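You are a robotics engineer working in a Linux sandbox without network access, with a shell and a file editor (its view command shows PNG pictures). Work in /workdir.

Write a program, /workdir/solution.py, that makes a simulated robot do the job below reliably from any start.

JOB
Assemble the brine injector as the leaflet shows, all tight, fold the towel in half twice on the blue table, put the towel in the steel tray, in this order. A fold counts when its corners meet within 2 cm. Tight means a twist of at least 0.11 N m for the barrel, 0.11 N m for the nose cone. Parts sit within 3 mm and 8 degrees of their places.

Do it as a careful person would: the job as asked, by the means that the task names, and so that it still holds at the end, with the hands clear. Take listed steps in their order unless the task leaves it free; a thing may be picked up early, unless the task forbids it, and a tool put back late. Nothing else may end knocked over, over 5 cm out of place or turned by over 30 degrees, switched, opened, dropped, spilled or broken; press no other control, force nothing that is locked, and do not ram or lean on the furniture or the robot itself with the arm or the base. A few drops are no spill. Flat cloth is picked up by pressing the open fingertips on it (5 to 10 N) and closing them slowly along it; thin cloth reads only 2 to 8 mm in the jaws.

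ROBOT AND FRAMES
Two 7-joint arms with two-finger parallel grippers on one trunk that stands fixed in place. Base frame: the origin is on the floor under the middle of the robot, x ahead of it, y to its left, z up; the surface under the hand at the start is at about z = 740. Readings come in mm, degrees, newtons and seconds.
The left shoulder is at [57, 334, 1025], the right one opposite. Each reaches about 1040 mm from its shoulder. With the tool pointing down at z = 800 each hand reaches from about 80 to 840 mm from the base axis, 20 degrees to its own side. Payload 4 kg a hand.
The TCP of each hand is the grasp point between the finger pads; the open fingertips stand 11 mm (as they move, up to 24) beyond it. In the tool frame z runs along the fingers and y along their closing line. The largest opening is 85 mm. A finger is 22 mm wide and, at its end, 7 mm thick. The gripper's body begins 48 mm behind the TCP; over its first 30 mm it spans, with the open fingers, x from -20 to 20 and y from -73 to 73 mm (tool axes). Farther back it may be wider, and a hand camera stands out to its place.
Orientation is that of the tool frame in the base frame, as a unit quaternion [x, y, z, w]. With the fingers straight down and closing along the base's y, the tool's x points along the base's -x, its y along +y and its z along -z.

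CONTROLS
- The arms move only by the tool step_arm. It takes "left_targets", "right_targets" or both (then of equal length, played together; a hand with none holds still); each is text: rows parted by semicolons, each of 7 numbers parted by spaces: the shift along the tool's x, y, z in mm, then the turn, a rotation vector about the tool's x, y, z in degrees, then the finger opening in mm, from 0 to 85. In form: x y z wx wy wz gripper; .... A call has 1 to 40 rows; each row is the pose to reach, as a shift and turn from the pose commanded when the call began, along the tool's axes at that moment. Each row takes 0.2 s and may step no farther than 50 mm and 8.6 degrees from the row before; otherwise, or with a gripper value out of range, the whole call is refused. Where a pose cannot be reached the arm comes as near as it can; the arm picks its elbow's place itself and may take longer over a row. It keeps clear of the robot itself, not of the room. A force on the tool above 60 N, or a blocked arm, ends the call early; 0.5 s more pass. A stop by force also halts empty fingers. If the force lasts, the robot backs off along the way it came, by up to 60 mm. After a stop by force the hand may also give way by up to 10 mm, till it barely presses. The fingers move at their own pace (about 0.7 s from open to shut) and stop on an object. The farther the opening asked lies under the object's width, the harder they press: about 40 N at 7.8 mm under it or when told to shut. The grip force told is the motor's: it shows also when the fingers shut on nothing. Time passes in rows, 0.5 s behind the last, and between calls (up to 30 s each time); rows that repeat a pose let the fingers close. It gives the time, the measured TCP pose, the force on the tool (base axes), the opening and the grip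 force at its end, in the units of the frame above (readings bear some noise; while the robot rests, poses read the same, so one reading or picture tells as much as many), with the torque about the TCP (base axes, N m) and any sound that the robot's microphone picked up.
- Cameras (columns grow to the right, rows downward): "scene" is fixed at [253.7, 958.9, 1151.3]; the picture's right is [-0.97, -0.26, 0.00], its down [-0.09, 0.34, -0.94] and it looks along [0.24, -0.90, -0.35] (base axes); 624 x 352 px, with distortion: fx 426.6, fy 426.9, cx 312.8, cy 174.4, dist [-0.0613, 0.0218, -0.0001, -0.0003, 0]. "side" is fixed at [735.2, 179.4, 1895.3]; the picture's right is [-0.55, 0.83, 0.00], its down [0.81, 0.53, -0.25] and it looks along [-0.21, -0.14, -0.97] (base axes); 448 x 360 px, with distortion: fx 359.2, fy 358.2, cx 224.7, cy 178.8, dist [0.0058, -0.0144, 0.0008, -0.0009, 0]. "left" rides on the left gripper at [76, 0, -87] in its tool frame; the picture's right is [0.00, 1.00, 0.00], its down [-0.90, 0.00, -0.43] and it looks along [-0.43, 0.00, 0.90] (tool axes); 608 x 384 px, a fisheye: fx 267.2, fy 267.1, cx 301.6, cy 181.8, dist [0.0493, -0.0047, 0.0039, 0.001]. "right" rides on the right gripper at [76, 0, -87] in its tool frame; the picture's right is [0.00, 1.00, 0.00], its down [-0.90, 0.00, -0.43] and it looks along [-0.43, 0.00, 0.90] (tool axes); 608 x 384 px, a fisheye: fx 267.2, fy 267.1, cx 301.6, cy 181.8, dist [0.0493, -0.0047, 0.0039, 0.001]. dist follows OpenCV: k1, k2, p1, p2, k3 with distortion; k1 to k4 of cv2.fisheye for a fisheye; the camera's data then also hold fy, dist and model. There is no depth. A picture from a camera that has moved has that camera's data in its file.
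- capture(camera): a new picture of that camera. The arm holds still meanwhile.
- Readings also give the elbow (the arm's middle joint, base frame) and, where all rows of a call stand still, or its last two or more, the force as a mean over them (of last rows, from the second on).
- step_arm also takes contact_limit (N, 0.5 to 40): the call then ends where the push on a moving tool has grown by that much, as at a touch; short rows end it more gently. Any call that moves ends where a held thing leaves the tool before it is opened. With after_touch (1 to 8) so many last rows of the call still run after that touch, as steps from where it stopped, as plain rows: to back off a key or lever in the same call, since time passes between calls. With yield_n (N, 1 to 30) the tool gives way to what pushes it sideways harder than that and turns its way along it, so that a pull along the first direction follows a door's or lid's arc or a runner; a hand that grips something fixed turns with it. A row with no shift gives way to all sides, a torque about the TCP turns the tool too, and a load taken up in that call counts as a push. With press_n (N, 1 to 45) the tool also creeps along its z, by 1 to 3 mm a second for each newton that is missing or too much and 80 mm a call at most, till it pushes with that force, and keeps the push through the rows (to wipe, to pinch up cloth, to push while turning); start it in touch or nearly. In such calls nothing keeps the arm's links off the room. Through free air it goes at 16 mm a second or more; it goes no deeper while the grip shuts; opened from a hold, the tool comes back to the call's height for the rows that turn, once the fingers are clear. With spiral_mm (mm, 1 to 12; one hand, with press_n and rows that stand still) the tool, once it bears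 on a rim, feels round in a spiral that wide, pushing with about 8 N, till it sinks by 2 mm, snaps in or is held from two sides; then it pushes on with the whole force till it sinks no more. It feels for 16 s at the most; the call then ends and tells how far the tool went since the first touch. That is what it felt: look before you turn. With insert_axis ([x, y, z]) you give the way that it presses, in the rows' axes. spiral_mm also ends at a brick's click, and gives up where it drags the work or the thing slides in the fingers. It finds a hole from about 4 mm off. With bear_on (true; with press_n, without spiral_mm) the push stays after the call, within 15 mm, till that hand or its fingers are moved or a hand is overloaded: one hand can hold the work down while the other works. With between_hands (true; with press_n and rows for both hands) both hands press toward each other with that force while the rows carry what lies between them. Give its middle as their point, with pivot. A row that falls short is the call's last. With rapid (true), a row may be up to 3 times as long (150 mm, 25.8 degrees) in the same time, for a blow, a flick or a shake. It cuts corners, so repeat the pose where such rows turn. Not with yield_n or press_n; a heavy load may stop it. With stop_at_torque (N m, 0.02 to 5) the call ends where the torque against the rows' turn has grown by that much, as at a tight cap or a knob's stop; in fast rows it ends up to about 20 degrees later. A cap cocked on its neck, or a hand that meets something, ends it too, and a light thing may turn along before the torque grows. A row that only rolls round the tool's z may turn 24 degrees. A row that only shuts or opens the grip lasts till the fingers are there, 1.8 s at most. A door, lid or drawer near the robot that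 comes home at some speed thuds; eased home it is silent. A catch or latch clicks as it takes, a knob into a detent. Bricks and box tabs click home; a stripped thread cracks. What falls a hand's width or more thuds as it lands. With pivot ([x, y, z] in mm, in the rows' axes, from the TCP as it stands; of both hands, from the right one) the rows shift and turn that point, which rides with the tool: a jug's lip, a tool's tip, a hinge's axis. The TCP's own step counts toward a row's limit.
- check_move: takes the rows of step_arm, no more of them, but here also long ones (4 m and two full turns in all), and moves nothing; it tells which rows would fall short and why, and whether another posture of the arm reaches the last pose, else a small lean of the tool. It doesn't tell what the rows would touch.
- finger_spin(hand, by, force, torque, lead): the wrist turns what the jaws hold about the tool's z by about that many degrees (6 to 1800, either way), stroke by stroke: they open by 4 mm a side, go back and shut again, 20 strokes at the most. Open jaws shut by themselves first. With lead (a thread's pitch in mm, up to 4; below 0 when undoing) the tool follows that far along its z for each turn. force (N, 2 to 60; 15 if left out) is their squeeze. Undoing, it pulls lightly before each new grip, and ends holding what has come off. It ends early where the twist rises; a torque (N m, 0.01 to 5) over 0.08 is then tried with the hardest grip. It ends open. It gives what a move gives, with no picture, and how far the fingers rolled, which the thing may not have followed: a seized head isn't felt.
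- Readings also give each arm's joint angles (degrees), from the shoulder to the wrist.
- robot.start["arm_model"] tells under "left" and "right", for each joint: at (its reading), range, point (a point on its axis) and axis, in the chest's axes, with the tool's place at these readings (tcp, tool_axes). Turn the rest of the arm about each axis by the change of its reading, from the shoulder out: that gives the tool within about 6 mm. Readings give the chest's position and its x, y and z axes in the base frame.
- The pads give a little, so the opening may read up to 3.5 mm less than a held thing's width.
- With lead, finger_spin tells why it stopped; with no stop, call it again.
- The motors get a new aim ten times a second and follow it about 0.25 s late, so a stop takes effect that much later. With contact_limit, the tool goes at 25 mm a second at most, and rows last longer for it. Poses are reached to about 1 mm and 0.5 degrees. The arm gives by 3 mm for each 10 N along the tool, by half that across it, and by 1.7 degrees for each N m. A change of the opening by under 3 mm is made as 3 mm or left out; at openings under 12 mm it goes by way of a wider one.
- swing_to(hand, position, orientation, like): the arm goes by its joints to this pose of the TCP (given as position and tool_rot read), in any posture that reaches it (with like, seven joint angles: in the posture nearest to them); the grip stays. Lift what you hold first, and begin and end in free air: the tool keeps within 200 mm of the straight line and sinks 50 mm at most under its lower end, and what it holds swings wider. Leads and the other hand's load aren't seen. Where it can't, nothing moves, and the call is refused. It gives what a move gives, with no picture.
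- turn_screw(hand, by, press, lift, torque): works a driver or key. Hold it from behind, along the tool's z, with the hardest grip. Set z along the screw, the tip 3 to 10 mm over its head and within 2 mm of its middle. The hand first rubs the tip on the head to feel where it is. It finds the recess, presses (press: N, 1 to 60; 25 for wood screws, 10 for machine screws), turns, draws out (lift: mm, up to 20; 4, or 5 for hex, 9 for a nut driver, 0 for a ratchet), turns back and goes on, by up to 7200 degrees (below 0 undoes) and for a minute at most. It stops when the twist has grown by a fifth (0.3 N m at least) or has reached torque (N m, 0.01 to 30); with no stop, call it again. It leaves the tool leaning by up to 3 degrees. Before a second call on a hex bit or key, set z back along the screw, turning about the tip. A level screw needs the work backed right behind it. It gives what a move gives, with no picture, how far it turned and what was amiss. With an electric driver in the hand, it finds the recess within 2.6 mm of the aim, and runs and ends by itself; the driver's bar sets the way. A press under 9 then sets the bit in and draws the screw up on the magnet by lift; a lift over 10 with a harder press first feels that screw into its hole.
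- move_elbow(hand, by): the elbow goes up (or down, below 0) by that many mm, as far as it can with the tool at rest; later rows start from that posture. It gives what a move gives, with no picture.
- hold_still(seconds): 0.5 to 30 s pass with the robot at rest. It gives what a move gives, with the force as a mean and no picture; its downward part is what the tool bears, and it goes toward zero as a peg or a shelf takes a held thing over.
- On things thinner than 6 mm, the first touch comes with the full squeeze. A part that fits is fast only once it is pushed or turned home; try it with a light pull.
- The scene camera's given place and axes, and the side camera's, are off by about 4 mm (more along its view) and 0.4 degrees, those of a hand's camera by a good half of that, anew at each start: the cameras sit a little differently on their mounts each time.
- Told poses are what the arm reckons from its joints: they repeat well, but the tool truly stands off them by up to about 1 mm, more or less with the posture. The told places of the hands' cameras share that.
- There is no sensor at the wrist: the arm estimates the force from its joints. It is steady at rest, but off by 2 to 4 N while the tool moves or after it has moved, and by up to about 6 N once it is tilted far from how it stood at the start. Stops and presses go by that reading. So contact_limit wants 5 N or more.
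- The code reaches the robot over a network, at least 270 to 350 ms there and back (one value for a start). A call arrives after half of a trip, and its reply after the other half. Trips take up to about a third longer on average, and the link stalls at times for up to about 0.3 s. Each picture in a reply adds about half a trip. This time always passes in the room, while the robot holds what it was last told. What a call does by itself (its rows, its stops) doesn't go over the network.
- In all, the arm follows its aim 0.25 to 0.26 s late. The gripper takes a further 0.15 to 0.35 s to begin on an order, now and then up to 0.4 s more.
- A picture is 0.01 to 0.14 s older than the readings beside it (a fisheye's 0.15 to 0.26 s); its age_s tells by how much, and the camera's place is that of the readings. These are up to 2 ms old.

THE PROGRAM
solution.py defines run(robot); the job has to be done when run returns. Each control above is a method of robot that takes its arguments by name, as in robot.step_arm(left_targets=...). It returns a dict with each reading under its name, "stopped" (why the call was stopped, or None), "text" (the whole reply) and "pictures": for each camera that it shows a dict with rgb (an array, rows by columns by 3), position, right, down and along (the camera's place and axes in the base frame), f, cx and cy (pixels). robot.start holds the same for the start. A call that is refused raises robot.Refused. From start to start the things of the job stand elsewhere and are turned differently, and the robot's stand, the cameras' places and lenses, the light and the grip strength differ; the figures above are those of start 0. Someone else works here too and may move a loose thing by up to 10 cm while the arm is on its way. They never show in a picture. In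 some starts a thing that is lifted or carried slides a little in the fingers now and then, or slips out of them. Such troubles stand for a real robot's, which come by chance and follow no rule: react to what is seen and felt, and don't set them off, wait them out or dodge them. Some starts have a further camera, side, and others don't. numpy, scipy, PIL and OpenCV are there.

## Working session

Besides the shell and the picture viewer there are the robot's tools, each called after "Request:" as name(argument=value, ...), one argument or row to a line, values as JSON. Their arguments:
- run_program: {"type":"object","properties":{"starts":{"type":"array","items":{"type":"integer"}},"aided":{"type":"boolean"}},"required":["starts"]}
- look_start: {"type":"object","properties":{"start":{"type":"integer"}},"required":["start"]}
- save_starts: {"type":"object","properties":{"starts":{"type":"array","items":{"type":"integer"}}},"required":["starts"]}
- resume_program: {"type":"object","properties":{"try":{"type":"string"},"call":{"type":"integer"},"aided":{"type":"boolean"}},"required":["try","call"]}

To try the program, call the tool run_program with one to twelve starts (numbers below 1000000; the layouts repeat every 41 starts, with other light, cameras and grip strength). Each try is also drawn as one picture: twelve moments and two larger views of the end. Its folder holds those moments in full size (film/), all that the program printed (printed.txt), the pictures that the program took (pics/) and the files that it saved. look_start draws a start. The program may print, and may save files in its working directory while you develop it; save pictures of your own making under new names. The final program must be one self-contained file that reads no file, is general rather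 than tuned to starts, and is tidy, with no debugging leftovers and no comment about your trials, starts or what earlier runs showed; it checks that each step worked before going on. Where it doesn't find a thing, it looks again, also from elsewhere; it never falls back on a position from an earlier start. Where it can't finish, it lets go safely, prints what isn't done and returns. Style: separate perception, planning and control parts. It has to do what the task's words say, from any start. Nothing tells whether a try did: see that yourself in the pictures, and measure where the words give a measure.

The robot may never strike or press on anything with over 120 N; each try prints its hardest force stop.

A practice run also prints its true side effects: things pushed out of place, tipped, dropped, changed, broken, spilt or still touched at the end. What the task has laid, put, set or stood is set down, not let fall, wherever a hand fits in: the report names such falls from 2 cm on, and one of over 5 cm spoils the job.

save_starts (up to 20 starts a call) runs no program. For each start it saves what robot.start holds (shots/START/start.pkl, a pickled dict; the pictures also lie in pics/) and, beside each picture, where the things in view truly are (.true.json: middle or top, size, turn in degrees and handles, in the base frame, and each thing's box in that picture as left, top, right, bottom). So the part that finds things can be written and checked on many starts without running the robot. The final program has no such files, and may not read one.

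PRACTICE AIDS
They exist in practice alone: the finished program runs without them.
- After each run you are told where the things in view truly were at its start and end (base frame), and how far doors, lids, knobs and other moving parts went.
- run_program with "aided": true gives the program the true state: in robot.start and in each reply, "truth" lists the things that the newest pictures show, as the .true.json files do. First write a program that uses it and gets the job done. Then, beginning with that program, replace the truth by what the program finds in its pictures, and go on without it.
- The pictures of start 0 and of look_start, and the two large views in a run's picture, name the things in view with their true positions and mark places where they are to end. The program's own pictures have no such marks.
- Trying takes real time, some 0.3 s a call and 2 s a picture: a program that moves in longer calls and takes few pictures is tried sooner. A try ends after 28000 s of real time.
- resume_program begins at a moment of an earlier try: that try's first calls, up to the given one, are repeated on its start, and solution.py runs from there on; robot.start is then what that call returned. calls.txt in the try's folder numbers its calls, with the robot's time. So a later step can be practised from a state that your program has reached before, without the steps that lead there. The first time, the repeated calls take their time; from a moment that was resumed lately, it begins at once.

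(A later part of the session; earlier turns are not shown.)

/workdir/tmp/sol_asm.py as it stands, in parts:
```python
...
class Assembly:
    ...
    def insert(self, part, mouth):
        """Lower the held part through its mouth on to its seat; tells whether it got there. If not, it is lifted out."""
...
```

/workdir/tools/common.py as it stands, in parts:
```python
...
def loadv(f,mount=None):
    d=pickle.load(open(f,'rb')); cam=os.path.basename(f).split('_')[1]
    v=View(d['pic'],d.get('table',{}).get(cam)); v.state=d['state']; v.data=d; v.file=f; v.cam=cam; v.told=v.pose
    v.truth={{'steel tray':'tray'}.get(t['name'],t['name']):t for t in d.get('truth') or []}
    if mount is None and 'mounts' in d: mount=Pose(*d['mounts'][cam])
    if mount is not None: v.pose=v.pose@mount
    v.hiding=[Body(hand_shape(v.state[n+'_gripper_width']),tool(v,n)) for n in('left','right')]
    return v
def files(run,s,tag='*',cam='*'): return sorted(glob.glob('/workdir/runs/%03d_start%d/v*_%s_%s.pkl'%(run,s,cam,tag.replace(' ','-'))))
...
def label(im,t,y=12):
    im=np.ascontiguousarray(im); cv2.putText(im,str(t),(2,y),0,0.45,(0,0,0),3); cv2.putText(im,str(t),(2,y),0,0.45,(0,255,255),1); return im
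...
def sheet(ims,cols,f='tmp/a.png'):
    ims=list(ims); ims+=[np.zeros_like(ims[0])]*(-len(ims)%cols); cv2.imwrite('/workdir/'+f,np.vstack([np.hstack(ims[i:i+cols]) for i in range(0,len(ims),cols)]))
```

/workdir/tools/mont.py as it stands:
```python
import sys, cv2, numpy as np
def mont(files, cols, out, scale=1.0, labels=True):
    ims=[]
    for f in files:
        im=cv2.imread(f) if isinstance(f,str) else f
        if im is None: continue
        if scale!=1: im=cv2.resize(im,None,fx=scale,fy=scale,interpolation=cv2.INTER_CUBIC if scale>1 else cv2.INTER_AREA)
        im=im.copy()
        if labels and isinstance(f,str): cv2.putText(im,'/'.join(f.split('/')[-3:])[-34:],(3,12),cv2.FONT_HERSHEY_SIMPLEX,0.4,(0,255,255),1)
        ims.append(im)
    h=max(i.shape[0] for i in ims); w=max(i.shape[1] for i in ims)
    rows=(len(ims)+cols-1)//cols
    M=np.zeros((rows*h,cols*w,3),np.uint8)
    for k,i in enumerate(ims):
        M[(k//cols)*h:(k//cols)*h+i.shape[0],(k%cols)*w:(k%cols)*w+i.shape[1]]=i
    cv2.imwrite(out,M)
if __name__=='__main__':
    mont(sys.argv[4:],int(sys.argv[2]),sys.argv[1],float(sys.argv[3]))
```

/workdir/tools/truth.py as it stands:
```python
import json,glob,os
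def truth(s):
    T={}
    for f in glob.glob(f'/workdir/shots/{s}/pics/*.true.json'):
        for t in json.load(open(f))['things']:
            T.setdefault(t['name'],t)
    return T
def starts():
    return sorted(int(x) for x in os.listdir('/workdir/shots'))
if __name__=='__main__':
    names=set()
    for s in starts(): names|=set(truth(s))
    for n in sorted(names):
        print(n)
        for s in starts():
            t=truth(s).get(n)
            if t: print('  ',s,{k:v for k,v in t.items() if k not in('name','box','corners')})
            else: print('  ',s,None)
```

```bash
cd /workdir; cat tmp/dry.txt | cut -c1-250; for s in 2 5 7 12 16 19 4 8; do echo "=== $s"; grep -E '^(LOOK|PLAN|PRINT|RESULT|TEST TR|DRAW 5|DRAW . False|FAIL|SPYERR)' runs/011_start$s/log.txt | sed -E 's/own \[\[.*\]\] open/open/; s/optcost/c/' | cut -c1-190; done
```

```text
15 sim 676 cpu 31.9 swings 1 []
16 sim 698 cpu 43.2 swings 4 []
17 sim 652 cpu 33.2 swings 4 []
18 sim 602 cpu 33.9 swings 0 []
19 sim 659 cpu 37.9 swings 4 []
20 sim 663 cpu 111.5 swings 0 []
FAIL KeyError: 'blue table'
21 sim 6 cpu 0.6 swings 0 ["KeyError: 'blue table'", "PRINT FAIL KeyError: 'blue table'"]
22 sim 604 cpu 33.4 swings 0 []
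23 sim 612 cpu 27.2 swings 0 []
24 sim 574 cpu 26.3 swings 0 []
25 sim 646 cpu 30.4 swings 4 []
26 sim 664 cpu 38.2 swings 10 []
27 sim 636 cpu 27.4 swings 4 []
At the winged cap: no hand can get at the winged cap
At the winged cap: no hand can get at the winged cap
At the winged cap: no hand can get at the winged cap
At the winged cap: no hand can get at the winged cap
At the winged cap: no hand can get at the winged cap
At the winged cap: no hand can get at the winged cap
At the winged cap: no hand can get at the winged cap
At the winged cap: no hand can get at the winged cap
At the winged cap: no hand can get at the winged cap
At the winged cap: no hand can get at the winged cap
At the winged cap: no hand can get at the winged cap
At the winged cap: no hand can get at the winged cap
At the winged cap: no hand can get at the winged cap
At the winged cap: no hand can get at the winged cap
FAIL Failure: the winged cap could not be fitted
28 sim 303 cpu 145.8 swings 4 ['PRINT At the winged cap: no hand can get at the winged cap', 'PRINT At the winged cap: no hand can get at the winged cap', 'PRINT At the winged cap: no hand can get at the winged cap', 'PRINT At the winged cap: no hand
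29 sim 671 cpu 34.8 swings 3 []
30 sim 606 cpu 36.6 swings 0 []
31 sim 699 cpu 50.5 swings 4 []
32 sim 580 cpu 27.0 swings 0 []
33 sim 658 cpu 27.0 swings 4 []
34 sim 592 cpu 32.1 swings 3 []
35 sim 623 cpu 27.2 swings 2 []
36 sim 616 cpu 34.5 swings 4 []
37 sim 652 cpu 30.0 swings 4 []
38 sim 586 cpu 25.8 swings 0 []
39 sim 749 cpu 57.6 swings 6 []
40 sim 601 cpu 28.6 swings 0 []
=== 2
LOOK t=27 folds 0 area 0.30 rect 214 175 0.63 weaves [] open 0.27 top 58.0 gaps [98, 111, 120, 146, 173, 243] 
PLAN 0.1s c 46.9 fold [] span 0 drop 405 lean 0 front -22 way -60 [('right', 1.6, [436.0, -72.0, 766.0], 14)]
DRAW 5 True [2.3]
LOOK t=62 folds 0 area 0.49 rect 250 141 0.37 weaves [(19, [6, 5], [[0.0, 0.2], [0.7, 0.0]])] open 0.47 top 36.0 gaps [90, 164, 203, 240, 284, 319] 
PLAN 2.0s c 31.8 fold [] span 174 drop 283 lean 30 front -172 way -90 [('left', 2.1, [550.0, -65.0, 766.0], 14), ('right', 0.7, [572.0, -238.0, 764.0], 0)]
DRAW 5 True [2.3, 2.3]
LOOK t=102 folds 0 area 0.72 rect 282 263 0.96 weaves [(30, [6, 7], [[0.5, 1.0], [0.8, 0.0]])] open 0.73 top 22.0 gaps [192, 214, 273, 292, 333, 344] 
PLAN 1.6s c 21.9 fold [] span 225 drop 263 lean 0 front -3 way 0 [('right', 4.2, [405.0, -274.0, 766.0], 14), ('left', 0.4, [417.0, -25.0, 764.0], 0)]
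DRAW 5 True [4.0, 2.3]
LOOK t=141 folds 0 area 0.72 rect 276 267 0.98 weaves [(30, [6, 5], [[0.8, 0.8], [0.8, 0.0]])] open 0.7 top 21.0 gaps [174, 211, 234, 284, 303, 331] 
PLAN 0.9s c 21.9 fold [] span 225 drop 263 lean 0 front 0 way 0 [('right', 4.3, [402.0, -227.0, 766.0], 14), ('left', 0.4, [401.0, 8.0, 764.0], 0)]
DRAW 5 True [2.3, 2.3]
LOOK t=180 folds 0 area 0.74 rect 286 270 0.99 weaves [(20, [4, 5], [[0.0, 0.8], [0.6, 0.0]]), (3, [1, 3], [[0.0, 0.5], [0.2, 0.0]])] open 0.72 top 34.0 gaps [189, 218, 240, 273, 319, 327] 
PLAN 2.1s c 29.6 fold [] span 174 drop 283 lean 30 front 90 way 90 [('right', 2.1, [573.0, -112.0, 764.0], 0), ('left', 2.8, [386.0, -114.0, 767.0], 26)]
DRAW 2 False [2.0, 0.0]
LOOK t=228 folds 0 area 0.63 rect 269 244 0.99 weaves [(12, [3, 6], [[0.8, 0.0], [0.2, 0.0]]), (3, [1, 3], [[0.0, 0.5], [0.2, 0.0]])] open 0.61 top 31.0 gaps [179, 191, 226, 240, 293, 294] 
PLAN 6.2s c 35.6 fold [] span 174 drop 317 lean 30 front 90 way 90 [('right', 1.3, [563.0, -35.0, 766.0], 14), ('left', 2.9, [383.0, -37.0, 767.0], 26)]
DRAW 5 True [2.3, 2.3]
LOOK t=270 folds 0 area 0.97 rect 356 278 0.85 weaves [(52, [8, 7], [[0.9, 1.0], [1.0, 0.2]])] open 0.96 top 19.0 gaps [271, 288, 343, 345, 434, 452] 
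PLAN 0.2s c 4.6 fold [350. 145.] span 304 drop 125 lean 0 front 177 way 180 [('left', 0.5, [531.0, 75.0, 764.0], 0), ('right', 0.6, [513.0, -232.0, 764.0], 0)]
DRAW 5 True [2.3, 2.3]
LOOK t=301 folds 1 area 0.53 rect 362 153 1.00 weaves [(24, [8, 3], [[0.1, 0.5], [1.0, 1.0]])] open 0.51 top 15.0 gaps [6, 14, 348, 349, 357, 358] 
RESULT corner1 x 40 7 8 1 8 width 6.8 2.0 open 0.5 top 63.0 gaps [5, 63, 352, 352, 354, 354] 
RESULT corner2 a 40 20 0 1 22 width 6.4 2.3 open 0.49 top 60.0 gaps [19, 42, 307, 319, 335, 346] 
RESULT middle x 50 7 4 1 8 width 3.2 3.2 open 0.43 top 84.0 gaps [13, 16, 253, 261, 269, 277] 
RESULT end1 a 75 10 0 1 22 width 3.2 3.2 open 0.44 top 72.0 gaps [16, 24, 306, 308, 322, 323] 
RESULT end2 x 40 7 16 1 8 width 6.4 2.0 open 0.47 top 66.0 gaps [15, 32, 328, 328, 329, 330] 
DRAW 2 False [0.0]
RESULT spine x 40 7 8 1 8 width 0.0 0.0 open 0.49 top 22.0 gaps [9, 32, 338, 338, 341, 342] 
DRAW 3 False [0.0]
LOOK t=428 folds 1 area 0.51 rect 349 151 1.00 weaves [(22, [8, 3], [[0.4, 0.2], [1.0, 0.7]])] open 0.49 top 22.0 gaps [9, 32, 338, 338, 341, 342] 
PRINT time up
=== 5
LOOK t=28 folds 0 area 0.32 rect 199 180 0.88 weaves [(1, [1, 1], [[0.2, 0.0], [0.0, 0.0]]), (1, [1, 1], [[0.0, 0.0], [0.2, 0.0]])] open 0.3 top 65.0 gaps [91, 97, 114, 129, 188, 219] 
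PLAN 0.1s c 45.1 fold [] span 0 drop 405 lean 0 front 48 way 90 [('right', 1.8, [397.0, -231.0, 764.0], 0)]
DRAW 5 True [2.3]
LOOK t=73 folds 0 area 0.28 rect 162 139 0.54 weaves [] open 0.29 top 42.0 gaps [95, 100, 123, 125, 162, 202] 
PLAN 0.1s c 44.5 fold [] span 0 drop 405 lean 0 front 75 way 90 [('right', 2.1, [342.0, -176.0, 764.0], 0)]
DRAW 5 True [2.9]
LOOK t=108 folds 0 area 0.46 rect 303 165 0.55 weaves [(3, [2, 2], [[0.1, 0.4], [0.2, 0.0]]), (3, [3, 1], [[0.0, 0.0], [0.0, 0.2]])] open 0.46 top 32.0 gaps [111, 136, 169, 184, 239, 331] 
PLAN 1.5s c 42.3 fold [] span 0 drop 405 lean 30 front 72 way 90 [('right', 4.2, [292.0, -274.0, 766.0], 14)]
DRAW 2 False [0.0]
LOOK t=133 folds 0 area 0.45 rect 314 165 0.57 weaves [(3, [2, 2], [[0.1, 0.4], [0.2, 0.0]]), (3, [3, 1], [[0.0, 0.0], [0.0, 0.2]])] open 0.46 top 31.0 gaps [106, 136, 164, 182, 234, 323] 
PLAN 0.9s c 43.3 fold [] span 0 drop 405 lean 0 front -88 way -90 [('left', 1.8, [327.0, 6.0, 766.0], 14)]
DRAW 5 True [1.6]
LOOK t=177 folds 0 area 0.38 rect 342 117 0.73 weaves [(2, [1, 2], [[0.1, 0.0], [0.1, 0.0]]), (1, [1, 1], [[0.0, 0.0], [0.0, 0.2]])] open 0.37 top 48.0 gaps [39, 108, 138, 175, 280, 305] 
PLAN 0.7s c 42.4 fold [] span 0 drop 405 lean 0 front 98 way 90 [('right', 3.4, [385.0, -415.0, 764.0], 0)]
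DRAW 5 True [2.1]
LOOK t=214 folds 0 area 0.39 rect 329 118 0.61 weaves [(4, [2, 2], [[0.1, 0.1], [0.1, 0.0]]), (3, [1, 3], [[0.5, 0.1], [0.1, 0.2]])] open 0.39 top 41.0 gaps [65, 130, 135, 199, 255, 315] 
PLAN 0.8s c 28.5 fold [] span 102 drop 346 lean 0 front 64 way 0 [('right', 2.9, [384.0, -300.0, 767.0], 26), ('left', 2.4, [278.0, -246.0, 766.0], 14)]
DRAW 5 True [2.1, 2.1]
LOOK t=269 folds 0 area 0.48 rect 309 173 0.70 weaves [(13, [6, 3], [[0.2, 0.0], [0.7, 0.0]])] open 0.46 top 42.0 gaps [57, 146, 178, 207, 262, 277] 
PLAN 0.5s c 29.8 fold [] span 154 drop 333 lean 0 front 87 way 0 [('right', 0.9, [566.0, -166.0, 764.0], 0), ('left', 2.2, [374.0, -154.0, 766.0], 14)]
DRAW 2 False [2.1, 0.0]
LOOK t=301 folds 0 area 0.47 rect 306 179 0.68 weaves [(14, [6, 3], [[0.2, 0.0], [0.0, 0.4]])] open 0.46 top 42.0 gaps [84, 151, 196, 218, 277, 301] 
PLAN 0.9s c 34.4 fold [] span 186 drop 285 lean 0 front -91 way 0 [('right', 1.0, [348.0, -126.0, 764.0], 0), ('left', 1.0, [570.0, -128.0, 764.0], 0)]
DRAW 5 True [3.6, 2.1]
LOOK t=346 folds 0 area 0.42 rect 252 177 0.62 weaves [(4, [3, 2], [[0.0, 0.0], [0.4, 0.0]])] open 0.41 top 38.0 gaps [17, 157, 229, 235, 258, 262] 
PLAN 1.5s c 43.2 fold [] span 0 drop 405 lean 0 front 112 way 90 [('right', 1.9, [557.0, -239.0, 764.0], 0)]
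DRAW 5 True [4.4]
LOOK t=398 folds 0 area 0.30 rect 241 113 0.47 weaves [(5, [3, 2], [[0.0, 0.0], [0.2, 0.1]])] open 0.31 top 49.0 gaps [85, 92, 180, 194, 250, 280] 
PLAN 0.6s c 43.6 fold [] span 0 drop 405 lean 0 front 75 way 90 [('right', 3.9, [306.0, -229.0, 764.0], 0)]
DRAW 5 True [2.3]
PRINT time up
=== 7
LOOK t=32 folds 0 area 0.33 rect 206 178 0.72 weaves [] open 0.31 top 66.0 gaps [121, 125, 140, 144, 147, 244] 
PLAN 0.1s c 46.4 fold [] span 0 drop 405 lean 0 front -43 way -60 [('left', 1.4, [508.0, 80.0, 766.0], 14)]
DRAW 5 True [2.2]
LOOK t=70 folds 0 area 0.53 rect 299 197 0.65 weaves [(17, [5, 5], [[0.5, 0.0], [0.6, 0.1]])] open 0.5 top 44.0 gaps [126, 194, 204, 227, 256, 317] 
PLAN 0.7s c 25.7 fold [] span 174 drop 317 lean 0 front -38 way 0 [('right', 1.5, [425.0, 0.0, 764.0], 0), ('left', 0.4, [531.0, 136.0, 764.0], 0)]
DRAW 5 True [2.2, 3.0]
LOOK t=116 folds 0 area 0.80 rect 332 245 0.87 weaves [(28, [7, 6], [[0.9, 0.0], [0.9, 0.0]])] open 0.75 top 26.0 gaps [208, 237, 286, 299, 334, 383] 
PLAN 0.1s c 20.4 fold [] span 210 drop 308 lean 0 front -4 way 0 [('right', 1.6, [437.0, -56.0, 764.0], 0), ('left', 0.3, [450.0, 154.0, 764.0], 0)]
DRAW 5 True [2.2, 2.2]
LOOK t=155 folds 0 area 0.91 rect 325 291 0.89 weaves [(42, [7, 7], [[1.0, 0.0], [0.9, 0.6]])] open 0.87 top 32.0 gaps [274, 279, 297, 340, 400, 437] 
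PLAN 0.2s c 10.0 fold [290. 175.] span 245 drop 155 lean 0 front -2 way 0 [('right', 0.2, [581.0, -81.0, 764.0], 0), ('left', 1.3, [590.0, 162.0, 766.0], 14)]
DRAW 5 True [2.2, 2.2]
LOOK t=188 folds 1 area 0.54 rect 302 184 1.00 weaves [(21, [3, 7], [[1.0, 0.0], [0.4, 0.4]])] open 0.5 top 15.0 gaps [3, 6, 294, 296, 297, 299] 
RESULT corner1 x 40 7 28 1 8 width 3.7 3.7 open 0.47 top 65.0 gaps [4, 12, 282, 284, 285, 287] 
RESULT corner2 a 40 10 0 1 3 width 6.3 2.2 open 0.48 top 71.0 gaps [25, 59, 262, 264, 283, 284] 
RESULT middle x 28 7 10 1 8 width 6.3 1.9 open 0.46 top 63.0 gaps [15, 50, 239, 249, 270, 278] 
RESULT end1 a 40 4 0 1 22 width 2.2 2.2 open 0.45 top 71.0 gaps [5, 16, 282, 284, 290, 293] 
DRAW 2 False [0.0]
RESULT end2 x 40 7 8 1 8 width 8.9 0.0 open 0.46 top 17.0 gaps [8, 17, 278, 280, 289, 290] 
DRAW 3 False [0.0]
DRAW 2 False [0.0]
RESULT spine x 40 7 8 1 8 width 8.5 0.0 open 0.48 top 16.0 gaps [9, 17, 280, 281, 292, 293] 
DRAW 3 False [0.0]
LOOK t=311 folds 1 area 0.52 rect 298 183 1.00 weaves [(21, [3, 7], [[1.0, 0.0], [0.2, 0.4]])] open 0.49 top 16.0 gaps [9, 16, 278, 279, 291, 292] 
PRINT time up
=== 12
LOOK t=28 folds 0 area 0.27 rect 199 162 0.58 weaves [] open 0.25 top 58.0 gaps [92, 104, 112, 116, 117, 204] 
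PLAN 0.1s c 41.2 fold [] span 0 drop 405 lean 0 front 76 way 90 [('right', 1.2, [335.0, -171.0, 764.0], 0)]
DRAW 5 True [3.2]
LOOK t=72 folds 0 area 0.32 rect 247 149 0.69 weaves [(6, [3, 2], [[0.0, 0.1], [0.3, 0.1]]), (1, [1, 1], [[0.0, 0.2], [0.0, 0.1]])] open 0.3 top 36.0 gaps [57, 120, 148, 176, 224, 277] 
PLAN 8.1s c 33.0 fold [] span 91 drop 372 lean 0 front 6 way 0 [('right', 3.3, [332.0, -101.0, 764.0], 0), ('left', 4.7, [319.0, 12.0, 766.0], 14)]
DRAW 5 True [3.2, 1.9]
LOOK t=135 folds 0 area 0.52 rect 256 231 0.66 weaves [(9, [3, 4], [[0.6, 0.0], [0.4, 0.0]]), (1, [1, 1], [[0.0, 0.2], [0.0, 0.0]])] open 0.48 top 40.0 gaps [76, 168, 196, 210, 215, 254] 
PLAN 8.2s c 23.2 fold [] span 138 drop 330 lean 0 front -36 way 0 [('right', 1.2, [373.0, -195.0, 764.0], 0), ('left', 2.6, [458.0, -80.0, 766.0], 14)]
DRAW 5 True [2.4, 2.4]
LOOK t=184 folds 0 area 0.87 rect 330 284 0.90 weaves [(45, [7, 7], [[1.0, 0.0], [0.0, 0.9]])] open 0.84 top 30.0 gaps [175, 289, 295, 342, 369, 410] 
PLAN 1.7s c 10.5 fold [] span 263 drop 250 lean 0 front -88 way -90 [('left', 0.6, [313.0, -231.0, 764.0], 0), ('right', 0.7, [579.0, -223.0, 764.0], 0)]
DRAW 5 True [2.4, 2.9]
LOOK t=228 folds 0 area 0.86 rect 328 270 0.75 weaves [(40, [8, 6], [[0.8, 0.1], [0.0, 0.7]])] open 0.8 top 29.0 gaps [222, 268, 277, 346, 351, 442] 
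PLAN 1.4s c 13.0 fold [] span 186 drop 280 lean 30 front 90 way 90 [('left', 1.8, [570.0, -29.0, 766.0], 14), ('right', 3.0, [385.0, -29.0, 766.0], 14)]
DRAW 5 True [2.4, 8.3]
LOOK t=281 folds 0 area 0.74 rect 274 272 0.83 weaves [(28, [5, 6], [[0.0, 0.9], [0.6, 0.0]]), (1, [1, 1], [[0.2, 0.0], [0.0, 0.0]])] open 0.7 top 29.0 gaps [174, 217, 230, 240, 251, 348] 
PLAN 0.2s c 11.2 fold [] span 210 drop 308 lean 0 front -0 way 0 [('right', 0.8, [490.0, -219.0, 764.0], 0), ('left', 1.1, [491.0, -8.0, 764.0], 0)]
DRAW 5 True [2.9, 3.2]
LOOK t=319 folds 0 area 0.91 rect 346 270 0.99 weaves [(47, [8, 6], [[0.9, 0.4], [0.0, 0.9]])] open 0.87 top 15.0 gaps [201, 279, 321, 333, 391, 417] 
PLAN 0.6s c 11.2 fold [] span 263 drop 250 lean 30 front -89 way -90 [('left', 0.8, [290.0, -241.0, 764.0], 0), ('right', 0.6, [556.0, -237.0, 764.0], 0)]
DRAW 5 True [2.4, 2.4]
LOOK t=359 folds 0 area 0.85 rect 354 250 0.99 weaves [(40, [8, 5], [[0.8, 0.4], [0.0, 0.0]])] open 0.81 top 27.0 gaps [223, 259, 329, 332, 395, 422] 
PLAN 1.1s c 15.5 fold [] span 302 drop 208 lean 0 front -92 way -90 [('left', 0.8, [279.0, -191.0, 764.0], 0), ('right', 0.5, [582.0, -203.0, 764.0], 0)]
DRAW 5 True [2.4, 2.4]
LOOK t=396 folds 0 area 0.62 rect 358 180 0.97 weaves [(24, [8, 3], [[0.5, 0.5], [0.0, 0.0]])] open 0.58 top 17.0 gaps [81, 91, 327, 329, 342, 365] 
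PLAN 0.4s c 16.6 fold [] span 302 drop 208 lean 30 front -90 way -90 [('left', 0.8, [252.0, -171.0, 764.0], 0), ('right', 0.5, [557.0, -171.0, 764.0], 0)]
DRAW 5 True [2.9, 2.4]
PRINT time up
=== 16
LOOK t=32 folds 0 area 0.36 rect 227 183 0.76 weaves [(1, [1, 1], [[0.0, 0.0], [0.2, 0.0]]), (1, [1, 1], [[0.0, 0.1], [0.2, 0.0]])] open 0.34 top 59.0 gaps [106, 107, 120, 153, 175, 256] 
PLAN 0.1s c 44.9 fold [] span 0 drop 405 lean 0 front -49 way -60 [('left', 0.9, [418.0, 25.0, 764.0], 0)]
DRAW 5 True [2.4]
LOOK t=70 folds 0 area 0.53 rect 329 198 0.62 weaves [(10, [4, 5], [[0.1, 0.0], [0.2, 0.0]])] open 0.51 top 46.0 gaps [103, 128, 168, 231, 233, 335] 
PLAN 1.0s c 31.6 fold [] span 138 drop 297 lean 30 front 162 way 90 [('left', 4.3, [503.0, 3.0, 766.0], 14), ('right', 1.6, [459.0, -128.0, 766.0], 14)]
DRAW 2 False [10.0, 0.0]
LOOK t=112 folds 0 area 0.51 rect 324 195 0.58 weaves [(12, [4, 5], [[0.1, 0.0], [0.3, 0.0]])] open 0.49 top 40.0 gaps [93, 135, 175, 176, 225, 309] 
PLAN 3.9s c 38.5 fold [] span 102 drop 315 lean 30 front 171 way 90 [('left', 2.7, [480.0, -60.0, 764.0], 0), ('right', 7.0, [463.0, -164.0, 767.0], 26)]
DRAW 5 True [4.0, 1.6]
LOOK t=189 folds 0 area 0.28 rect 184 150 0.56 weaves [(9, [3, 5], [[0.1, 0.1], [0.1, 0.2]])] open 0.28 top 48.0 gaps [66, 80, 119, 142, 146, 157] 
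PLAN 0.4s c 30.6 fold [] span 138 drop 297 lean 30 front 102 way 90 [('left', 0.4, [547.0, 120.0, 764.0], 0), ('right', 2.2, [417.0, 93.0, 766.0], 14)]
DRAW 5 True [1.9, 2.4]
LOOK t=234 folds 0 area 0.67 rect 276 272 0.77 weaves [(28, [6, 7], [[0.9, 0.4], [0.4, 0.0]]), (1, [1, 1], [[0.2, 0.0], [0.0, 0.0]])] open 0.66 top 28.0 gaps [143, 171, 243, 249, 260, 320] 
PLAN 0.5s c 21.3 fold [] span 210 drop 308 lean 30 front 86 way 90 [('left', 2.1, [589.0, -74.0, 766.0], 14), ('right', 1.4, [386.0, -60.0, 766.0], 14)]
DRAW 5 True [2.4, 2.4]
LOOK t=293 folds 0 area 0.86 rect 333 12 0.10 weaves [(37, [7, 7], [[0.8, 0.0], [0.0, 0.9]])] open 0.81 top 23.0 gaps [252, 263, 288, 297, 362, 412] 
PLAN 0.1s c 21.8 fold [] span 263 drop 250 lean 0 front 177 way 180 [('left', 1.0, [546.0, 141.0, 764.0], 0), ('right', 1.7, [535.0, -124.0, 764.0], 0)]
DRAW 5 True [2.4, 2.4]
LOOK t=332 folds 0 area 0.80 rect 322 259 0.97 weaves [(36, [7, 6], [[0.8, 0.2], [0.0, 0.9]]), (1, [1, 1], [[0.0, 0.0], [0.0, 0.0]])] open 0.77 top 27.0 gaps [202, 233, 277, 292, 357, 358] 
PLAN 0.3s c 21.7 fold [] span 263 drop 250 lean 0 front -177 way 180 [('left', 1.1, [515.0, 143.0, 764.0], 0), ('right', 1.7, [529.0, -119.0, 766.0], 14)]
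DRAW 5 True [6.5, 2.4]
LOOK t=377 folds 0 area 0.79 rect 326 10 0.27 weaves [(36, [8, 5], [[0.6, 0.6], [0.0, 0.0]])] open 0.73 top 21.0 gaps [176, 210, 273, 297, 343, 344] 
PLAN 0.2s c 23.6 fold [] span 302 drop 208 lean 0 front -2 way 0 [('right', 0.9, [357.0, -143.0, 764.0], 0), ('left', 0.6, [369.0, 144.0, 764.0], 0)]
DRAW 5 True [2.4, 2.9]
LOOK t=420 folds 0 area 0.60 rect 330 189 0.98 weaves [(24, [7, 4], [[0.6, 0.0], [0.9, 0.9]])] open 0.57 top 24.0 gaps [88, 93, 281, 294, 296, 310] 
PLAN 0.2s c 20.1 fold [] span 263 drop 250 lean 30 front -2 way 0 [('right', 0.6, [428.0, -144.0, 764.0], 0), ('left', 1.6, [439.0, 123.0, 764.0], 0)]
PRINT time up
=== 19
LOOK t=32 folds 0 area 0.28 rect 184 167 0.51 weaves [] open 0.26 top 59.0 gaps [103, 105, 114, 115, 149, 213] 
PLAN 0.1s c 44.7 fold [] span 0 drop 405 lean 0 front 27 way 0 [('left', 0.5, [485.0, -11.0, 764.0], 0)]
DRAW 5 True [2.9]
LOOK t=76 folds 0 area 0.25 rect 216 125 0.60 weaves [(3, [3, 1], [[0.0, 0.0], [0.0, 0.3]])] open 0.24 top 41.0 gaps [33, 129, 160, 182, 212, 232] 
PLAN 1.3s c 43.8 fold [] span 0 drop 405 lean 0 front -26 way 0 [('right', 0.4, [570.0, 37.0, 764.0], 0)]
DRAW 5 True [3.6]
LOOK t=111 folds 0 area 0.35 rect 334 114 0.87 weaves [(10, [5, 2], [[0.2, 0.0], [0.7, 0.7]])] open 0.34 top 39.0 gaps [61, 77, 287, 289, 341, 344] 
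PLAN 1.7s c 30.4 fold [] span 154 drop 333 lean 0 front 78 way 0 [('right', 0.8, [656.0, -10.0, 764.0], 0), ('left', 2.1, [466.0, 31.0, 766.0], 14)]
DRAW 5 True [3.6, 2.5]
LOOK t=156 folds 0 area 0.38 rect 239 159 0.58 weaves [(3, [3, 1], [[0.2, 0.0], [0.4, 0.0]]), (1, [1, 1], [[0.2, 0.0], [0.0, 0.0]])] open 0.36 top 57.0 gaps [50, 164, 205, 208, 240, 244] 
PLAN 1.1s c 35.7 fold [] span 91 drop 372 lean 0 front 49 way 0 [('right', 1.0, [616.0, -30.0, 764.0], 0), ('left', 3.5, [533.0, 43.0, 766.0], 14)]
DRAW 5 True [2.9, 2.5]
LOOK t=213 folds 0 area 0.47 rect 231 204 0.65 weaves [(6, [3, 4], [[0.2, 0.2], [0.1, 0.0]]), (5, [2, 4], [[0.6, 0.0], [0.0, 0.0]])] open 0.44 top 39.0 gaps [96, 100, 122, 164, 178, 260] 
PLAN 1.2s c 24.6 fold [] span 138 drop 330 lean 0 front -85 way 0 [('right', 6.6, [531.0, 37.0, 767.0], 26), ('left', 0.9, [680.0, 49.0, 764.0], 0)]
DRAW 5 True [3.6, 2.5]
LOOK t=282 folds 0 area 0.81 rect 310 286 0.80 weaves [(42, [7, 7], [[0.8, 0.6], [0.7, 0.4]])] open 0.78 top 32.0 gaps [172, 273, 283, 288, 344, 368] 
PLAN 2.6s c 24.0 fold [] span 245 drop 267 lean 0 front -0 way 0 [('right', 0.4, [467.0, -90.0, 764.0], 0), ('left', 3.6, [468.0, 148.0, 766.0], 14)]
DRAW 5 True [2.5, 2.5]
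LOOK t=318 folds 0 area 0.79 rect 297 274 1.00 weaves [(40, [6, 7], [[0.8, 1.0], [0.6, 0.8]])] open 0.75 top 25.0 gaps [186, 189, 278, 294, 341, 342] 
PLAN 2.0s c 19.6 fold [] span 245 drop 304 lean 55 front 179 way 180 [('left', 6.4, [671.0, 152.0, 766.0], 14), ('right', 5.5, [666.0, -111.0, 767.0], 26)]
DRAW 5 True [3.2, 4.0]
LOOK t=388 folds 0 area 0.78 rect 295 284 0.73 weaves [(36, [6, 7], [[0.0, 1.0], [0.2, 0.6]])] open 0.75 top 33.0 gaps [210, 266, 279, 321, 367, 384] 
PLAN 10.4s c 31.1 fold [] span 245 drop 231 lean 0 front 169 way 90 [('left', 2.2, [518.0, 120.0, 767.0], 26), ('right', 7.1, [472.0, -119.0, 766.0], 14)]
PRINT time up
=== 4
LOOK t=34 folds 0 area 0.26 rect 153 145 0.57 weaves [(1, [1, 1], [[0.2, 0.0], [0.0, 0.0]])] open 0.25 top 62.0 gaps [101, 103, 111, 112, 157, 213] 
PLAN 0.1s c 44.5 fold [] span 0 drop 405 lean 0 front -32 way -60 [('right', 1.5, [442.0, 25.0, 766.0], 14)]
DRAW 5 True [2.3]
LOOK t=71 folds 0 area 0.61 rect 321 184 0.43 weaves [(27, [8, 5], [[0.0, 0.4], [0.1, 0.9]])] open 0.6 top 31.0 gaps [149, 190, 221, 245, 339, 355] 
PLAN 0.7s c 21.1 fold [] span 263 drop 250 lean 0 front -93 way 0 [('right', 0.5, [306.0, -38.0, 764.0], 0), ('left', 2.1, [573.0, -50.0, 766.0], 14)]
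DRAW 5 True [2.3, 1.9]
LOOK t=120 folds 0 area 0.91 rect 356 270 0.91 weaves [(40, [8, 6], [[0.8, 0.6], [1.0, 0.0]])] open 0.9 top 18.0 gaps [236, 237, 349, 354, 423, 424] 
PLAN 0.2s c 17.4 fold [] span 302 drop 244 lean 0 front 1 way 0 [('right', 1.1, [362.0, -192.0, 764.0], 0), ('left', 0.7, [358.0, 114.0, 764.0], 0)]
DRAW 5 True [1.9, 2.3]
LOOK t=156 folds 0 area 0.93 rect 359 270 0.93 weaves [(41, [8, 6], [[0.8, 0.8], [1.0, 0.0]])] open 0.91 top 15.0 gaps [239, 239, 353, 357, 427, 428] 
PLAN 0.2s c 17.4 fold [] span 302 drop 244 lean 0 front -1 way 0 [('right', 1.4, [354.0, -210.0, 764.0], 0), ('left', 0.6, [357.0, 99.0, 764.0], 0)]
DRAW 5 True [2.3, 2.3]
LOOK t=195 folds 0 area 0.93 rect 358 270 0.94 weaves [(41, [8, 6], [[0.8, 0.6], [1.0, 0.0]])] open 0.9 top 12.0 gaps [237, 237, 352, 358, 425, 428] 
PLAN 1.6s c 18.2 fold [] span 302 drop 244 lean 30 front 0 way 0 [('right', 1.5, [354.0, -215.0, 764.0], 0), ('left', 0.6, [352.0, 95.0, 764.0], 0)]
DRAW 5 True [2.3, 2.3]
LOOK t=235 folds 0 area 0.93 rect 359 270 0.93 weaves [(41, [8, 6], [[0.8, 0.8], [1.0, 0.0]])] open 0.92 top 9.0 gaps [238, 238, 353, 359, 426, 429] 
PLAN 2.8s c 18.7 fold [] span 302 drop 244 lean 0 front -0 way 0 [('right', 1.6, [348.0, -210.0, 764.0], 0), ('left', 0.6, [349.0, 101.0, 764.0], 0)]
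DRAW 5 True [2.3, 2.3]
LOOK t=270 folds 0 area 0.83 rect 359 241 0.93 weaves [(32, [8, 4], [[0.6, 0.5], [0.0, 0.0]])] open 0.8 top 15.0 gaps [177, 179, 351, 356, 394, 397] 
PLAN 0.8s c 25.2 fold [] span 302 drop 244 lean 0 front 0 way 0 [('right', 0.9, [391.0, -212.0, 764.0], 0), ('left', 0.6, [390.0, 96.0, 764.0], 0)]
DRAW 2 False [1.5, 0.0]
LOOK t=296 folds 0 area 0.78 rect 353 233 0.91 weaves [(32, [8, 5], [[0.4, 0.6], [0.2, 0.0]])] open 0.75 top 19.0 gaps [149, 177, 350, 350, 382, 390] 
PLAN 0.4s c 25.2 fold [] span 263 drop 250 lean 30 front -1 way 0 [('right', 0.7, [389.0, -183.0, 764.0], 0), ('left', 0.5, [394.0, 86.0, 764.0], 0)]
DRAW 5 True [2.7, 1.9]
LOOK t=329 folds 0 area 0.67 rect 354 196 0.99 weaves [(31, [8, 4], [[0.4, 0.6], [0.0, 0.4]])] open 0.65 top 24.0 gaps [173, 195, 338, 342, 386, 386] 
PLAN 0.2s c 25.2 fold [] span 302 drop 244 lean 30 front 6 way 0 [('right', 0.5, [451.0, -239.0, 764.0], 0), ('left', 0.6, [422.0, 64.0, 764.0], 0)]
DRAW 2 False [2.3, 0.0]
LOOK t=357 folds 0 area 0.60 rect 358 178 0.92 weaves [(25, [8, 4], [[0.4, 0.4], [0.3, 0.8]])] open 0.58 top 29.0 gaps [146, 163, 331, 351, 370, 378] 
PLAN 0.7s c 26.2 fold [] span 225 drop 263 lean 30 front -179 way 180 [('left', 0.5, [544.0, -6.0, 764.0], 0), ('right', 2.2, [549.0, -237.0, 764.0], 0)]
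DRAW 5 True [6.1, 3.0]
LOOK t=410 folds 0 area 0.68 rect 328 216 0.59 weaves [(21, [7, 4], [[0.0, 0.6], [0.0, 0.7]])] open 0.64 top 35.0 gaps [108, 206, 327, 339, 358, 371] 
PLAN 0.3s c 26.6 fold [] span 263 drop 215 lean 0 front 6 way 0 [('right', 0.3, [389.0, -158.0, 764.0], 0), ('left', 0.8, [361.0, 98.0, 764.0], 0)]
PRINT time up
=== 8
LOOK t=32 folds 0 area 0.32 rect 206 182 0.77 weaves [(2, [1, 2], [[0.0, 0.0], [0.2, 0.0]]), (1, [1, 1], [[0.1, 0.0], [0.0, 0.2]])] open 0.3 top 62.0 gaps [106, 113, 116, 127, 171, 225] 
PLAN 0.1s c 42.2 fold [] span 0 drop 405 lean 30 front -37 way -60 [('right', 1.4, [477.0, 15.0, 766.0], 14)]
DRAW 5 True [2.0]
LOOK t=68 folds 0 area 0.42 rect 268 161 0.49 weaves [(8, [4, 3], [[0.0, 0.0], [0.0, 0.6]]), (1, [1, 1], [[0.0, 0.0], [0.0, 0.0]])] open 0.4 top 43.0 gaps [119, 140, 193, 209, 307, 313] 
PLAN 1.4s c 19.8 fold [] span 122 drop 351 lean 0 front 92 way 0 [('right', 1.3, [534.0, -15.0, 766.0], 14), ('left', 1.7, [374.0, -20.0, 766.0], 14)]
DRAW 2 False [0.0, 2.5]
LOOK t=99 folds 0 area 0.42 rect 305 110 0.42 weaves [(7, [3, 3], [[0.1, 0.0], [0.1, 0.0]]), (1, [1, 1], [[0.0, 0.2], [0.0, 0.2]])] open 0.4 top 41.0 gaps [115, 129, 186, 234, 301, 331] 
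PLAN 0.5s c 24.3 fold [] span 102 drop 315 lean 30 front 4 way 0 [('right', 1.1, [523.0, -133.0, 764.0], 0), ('left', 1.8, [515.0, -26.0, 766.0], 14)]
DRAW 5 True [3.1, 2.5]
LOOK t=152 folds 0 area 0.33 rect 131 113 0.31 weaves [(3, [2, 2], [[0.0, 0.0], [0.1, 0.0]])] open 0.32 top 47.0 gaps [109, 137, 152, 152, 205, 253] 
PLAN 0.2s c 41.8 fold [] span 0 drop 405 lean 30 front -34 way -60 [('right', 1.4, [540.0, -22.0, 766.0], 14)]
DRAW 5 True [2.5]
LOOK t=192 folds 0 area 0.50 rect 337 166 0.61 weaves [(20, [7, 6], [[0.1, 0.0], [0.4, 0.0]])] open 0.48 top 30.0 gaps [115, 116, 131, 237, 243, 336] 
PLAN 1.3s c 22.4 fold [] span 138 drop 265 lean 0 front 83 way 0 [('right', 1.3, [575.0, -22.0, 766.0], 14), ('left', 1.3, [428.0, -4.0, 766.0], 14)]
DRAW 5 True [2.8, 2.5]
LOOK t=234 folds 0 area 0.63 rect 279 260 0.80 weaves [(32, [6, 7], [[1.0, 0.2], [0.7, 0.2]])] open 0.59 top 32.0 gaps [87, 157, 181, 229, 292, 308] 
PLAN 0.4s c 11.4 fold [] span 245 drop 304 lean 55 front -176 way 180 [('left', 0.4, [474.0, 3.0, 764.0], 0), ('right', 0.8, [493.0, -240.0, 764.0], 0)]
DRAW 5 True [2.5, 2.5]
LOOK t=274 folds 0 area 0.96 rect 332 296 1.00 weaves [(49, [7, 7], [[0.0, 1.0], [0.7, 0.9]])] open 0.92 top 26.0 gaps [274, 291, 333, 335, 435, 439] 
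PLAN 0.2s c 5.0 fold [290. 175.] span 245 drop 155 lean 0 front -0 way 0 [('right', 0.3, [501.0, -190.0, 764.0], 0), ('left', 0.5, [501.0, 54.0, 764.0], 0)]
DRAW 5 True [2.5, 2.5]
LOOK t=306 folds 1 area 0.53 rect 301 182 1.00 weaves [(21, [3, 7], [[1.0, 0.0], [0.4, 0.2]])] open 0.51 top 15.0 gaps [4, 9, 293, 295, 295, 297] 
PLAN 1.7s c 2.1 fold [182.1 150.7] span 97 drop 143 lean 22 front -90 way -120 [('left', 0.4, [470.0, -67.0, 763.0], 22), ('right', 4.0, [586.0, -73.0, 765.0], 26)]
DRAW 5 True [2.5, 10.1]
LOOK t=348 folds 2 area 0.37 rect 250 176 0.79 weaves [(11, [4, 5], [[0.2, 0.4], [0.3, 0.1]])] open 0.35 top 34.0 gaps [66, 122, 123, 155, 217, 257] 
PLAN 0.3s c 16.9 fold [] span 174 drop 317 lean 0 front 51 way 0 [('right', 0.3, [635.0, -99.0, 764.0], 0), ('left', 1.0, [498.0, 12.0, 764.0], 0)]
DRAW 5 True [4.5, 10.9]
LOOK t=400 folds 0 area 0.34 rect 204 184 0.60 weaves [(10, [4, 3], [[0.5, 0.0], [0.0, 0.2]])] open 0.32 top 48.0 gaps [52, 71, 104, 144, 180, 191] 
PLAN 4.8s c 26.2 fold [] span 122 drop 320 lean 30 front 10 way 0 [('right', 2.1, [667.0, -134.0, 766.0], 14), ('left', 1.3, [642.0, 16.0, 766.0], 14)]
DRAW 5 True [9.5, 2.5]
PRINT time up
```

```bash
cd /workdir; cat tmp/tv.py; rm -f tmp/a.png; S=260 C=6 python tmp/tv.py 011 4 12 2>&1 | tail -3
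```

```text
import sys; sys.path.insert(0,'tools')
from common import *
run=int(sys.argv[1]); ims=[]; size=int(os.environ.get('S',260)); cols=int(os.environ.get('C',6))
for a in sys.argv[2:]:
    s,_,n=a.partition(':'); s=int(s); row=[]
    fs=files(run,s,'inspect*'); fs=[fs[int(i)] for i in n.split(',')] if n else fs[:2*cols]
    for f in fs:
        v=loadv(f)
        if 'towel' not in v.truth: continue
        t=v.truth['towel']; c=vec(*t['centre'][:2],740)
        shapes={'table top':TABLE_TOP,'stand':STAND,'board':BOARD,'tray':TRAY,'leaflet':LEAFLET}
        th={k:Body(shapes[k],Pose(*p)) for k,p in v.data['things'].items() if k in shapes}
        t0=time.time(); o=Outline(v,th,c)
        row.append(label(show_outline(o,c,225,size,t['own_corners']),'%d %s f%s'%(s,os.path.basename(f)[:4],f[-5])))
    ims+=row+([] if n else [np.zeros_like(row[0])]*(-len(row)%cols))
sheet(ims,cols); print(time.time()-t0)
0.19983839988708496
```

View /workdir/tmp/a.png

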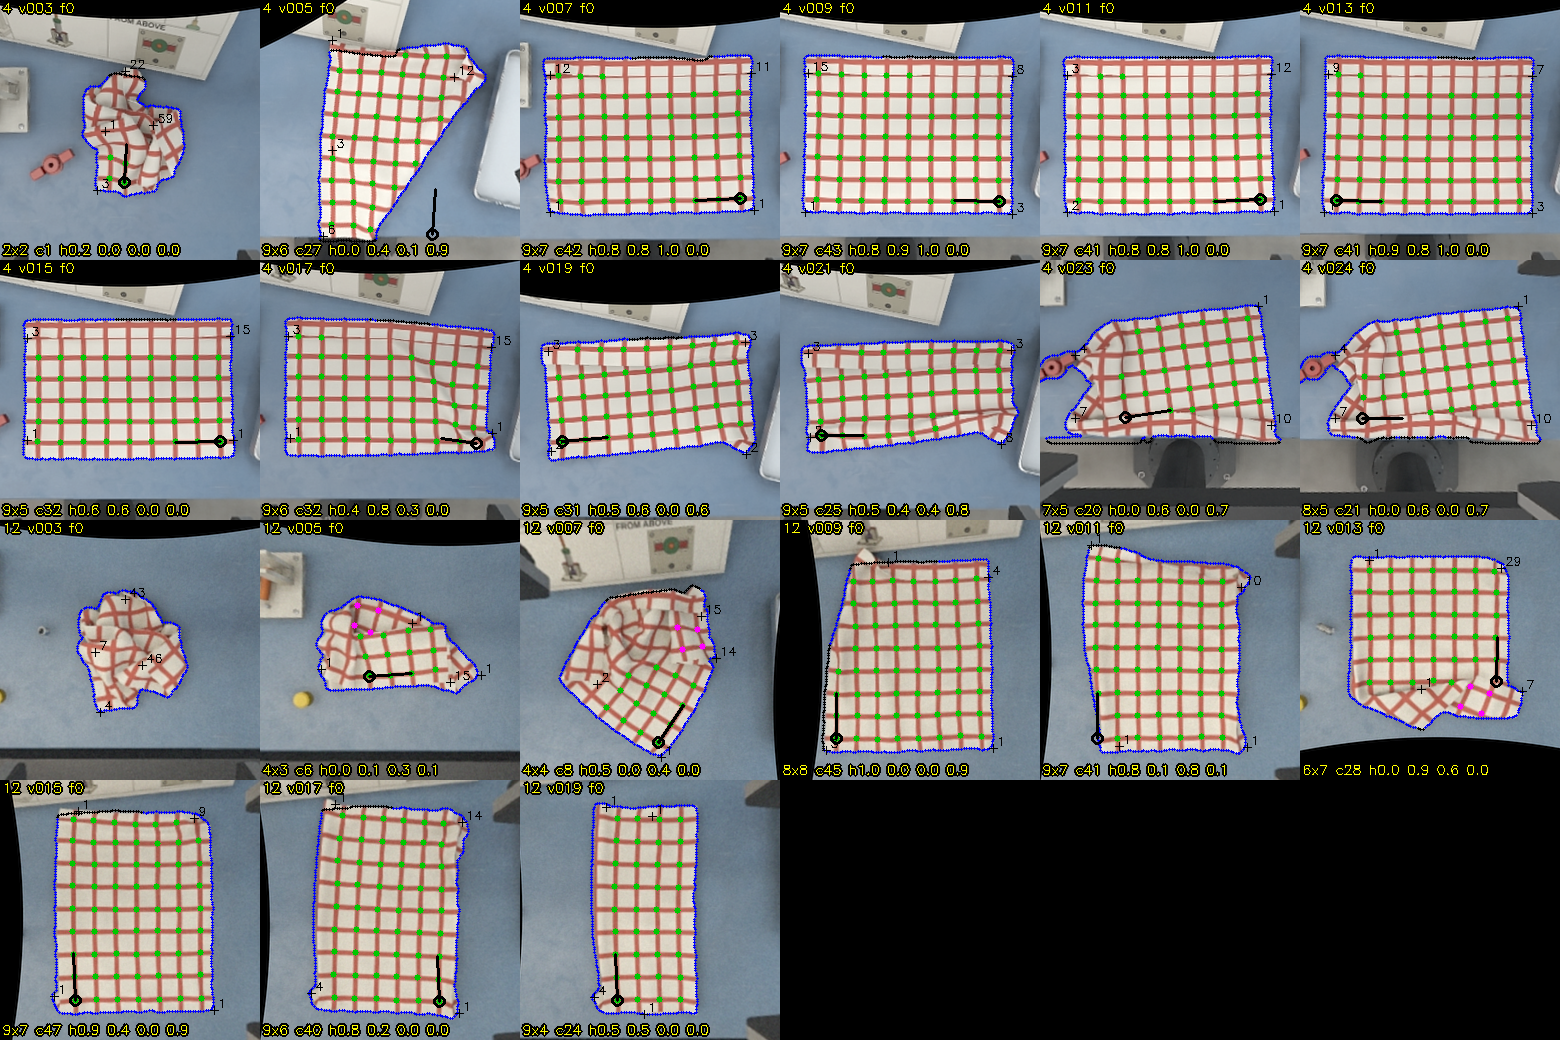

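```bash
cd /workdir; rm -f tmp/a.png; cat > tmp/v1.py <<'E'
import sys; sys.path.insert(0,'tools')
from common import *
ims=[]
for s in (2,7):
    for f in files(11,s,'test*'):
        v=loadv(f); im=v.data['pic']['rgb']
        ims.append(label(cv2.resize(np.ascontiguousarray(im[60:330,140:470]),None,fx=1.2,fy=1.2,interpolation=cv2.INTER_CUBIC),'%d %s'%(s,os.path.basename(f)[10:-4])))
sheet(ims,4)
E
python tmp/v1.py
```

```text
(no output)
```

View /workdir/tmp/a.png

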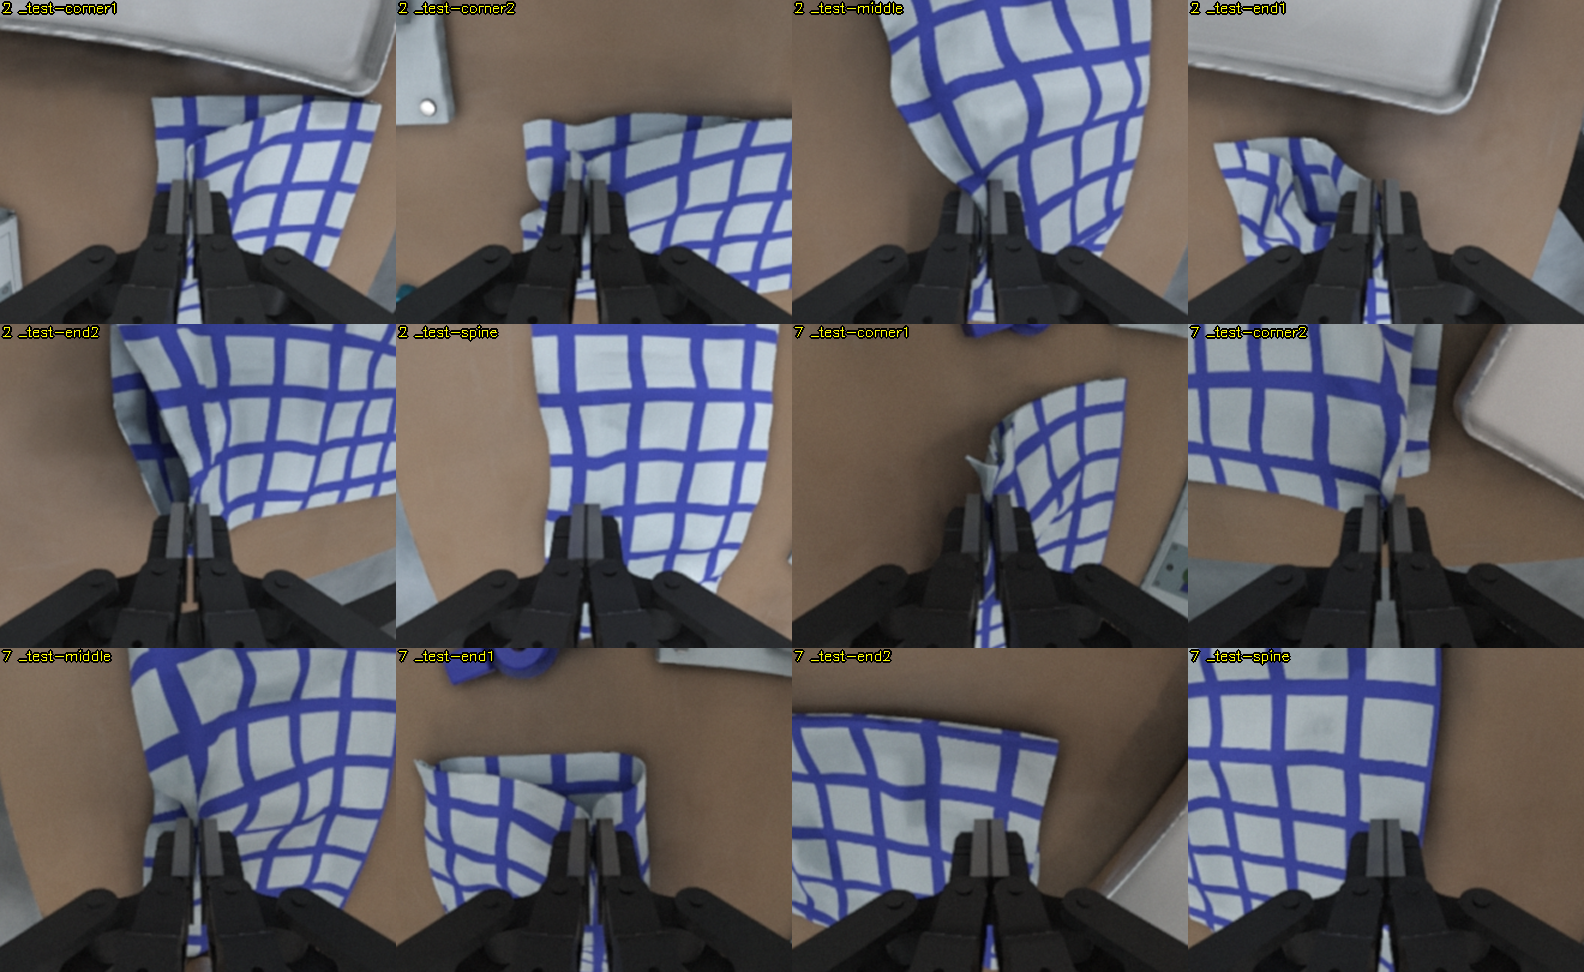

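```bash
cd /workdir; rm -f tmp/a.png; S=200 C=10 python tmp/tv.py 011 2 5 7 16 19 8 2>&1 | tail -3; python -c "
from PIL import Image; print(Image.open('/workdir/tmp/a.png').size)"
```

```text
0.24591922760009766
(2000, 1400)
```

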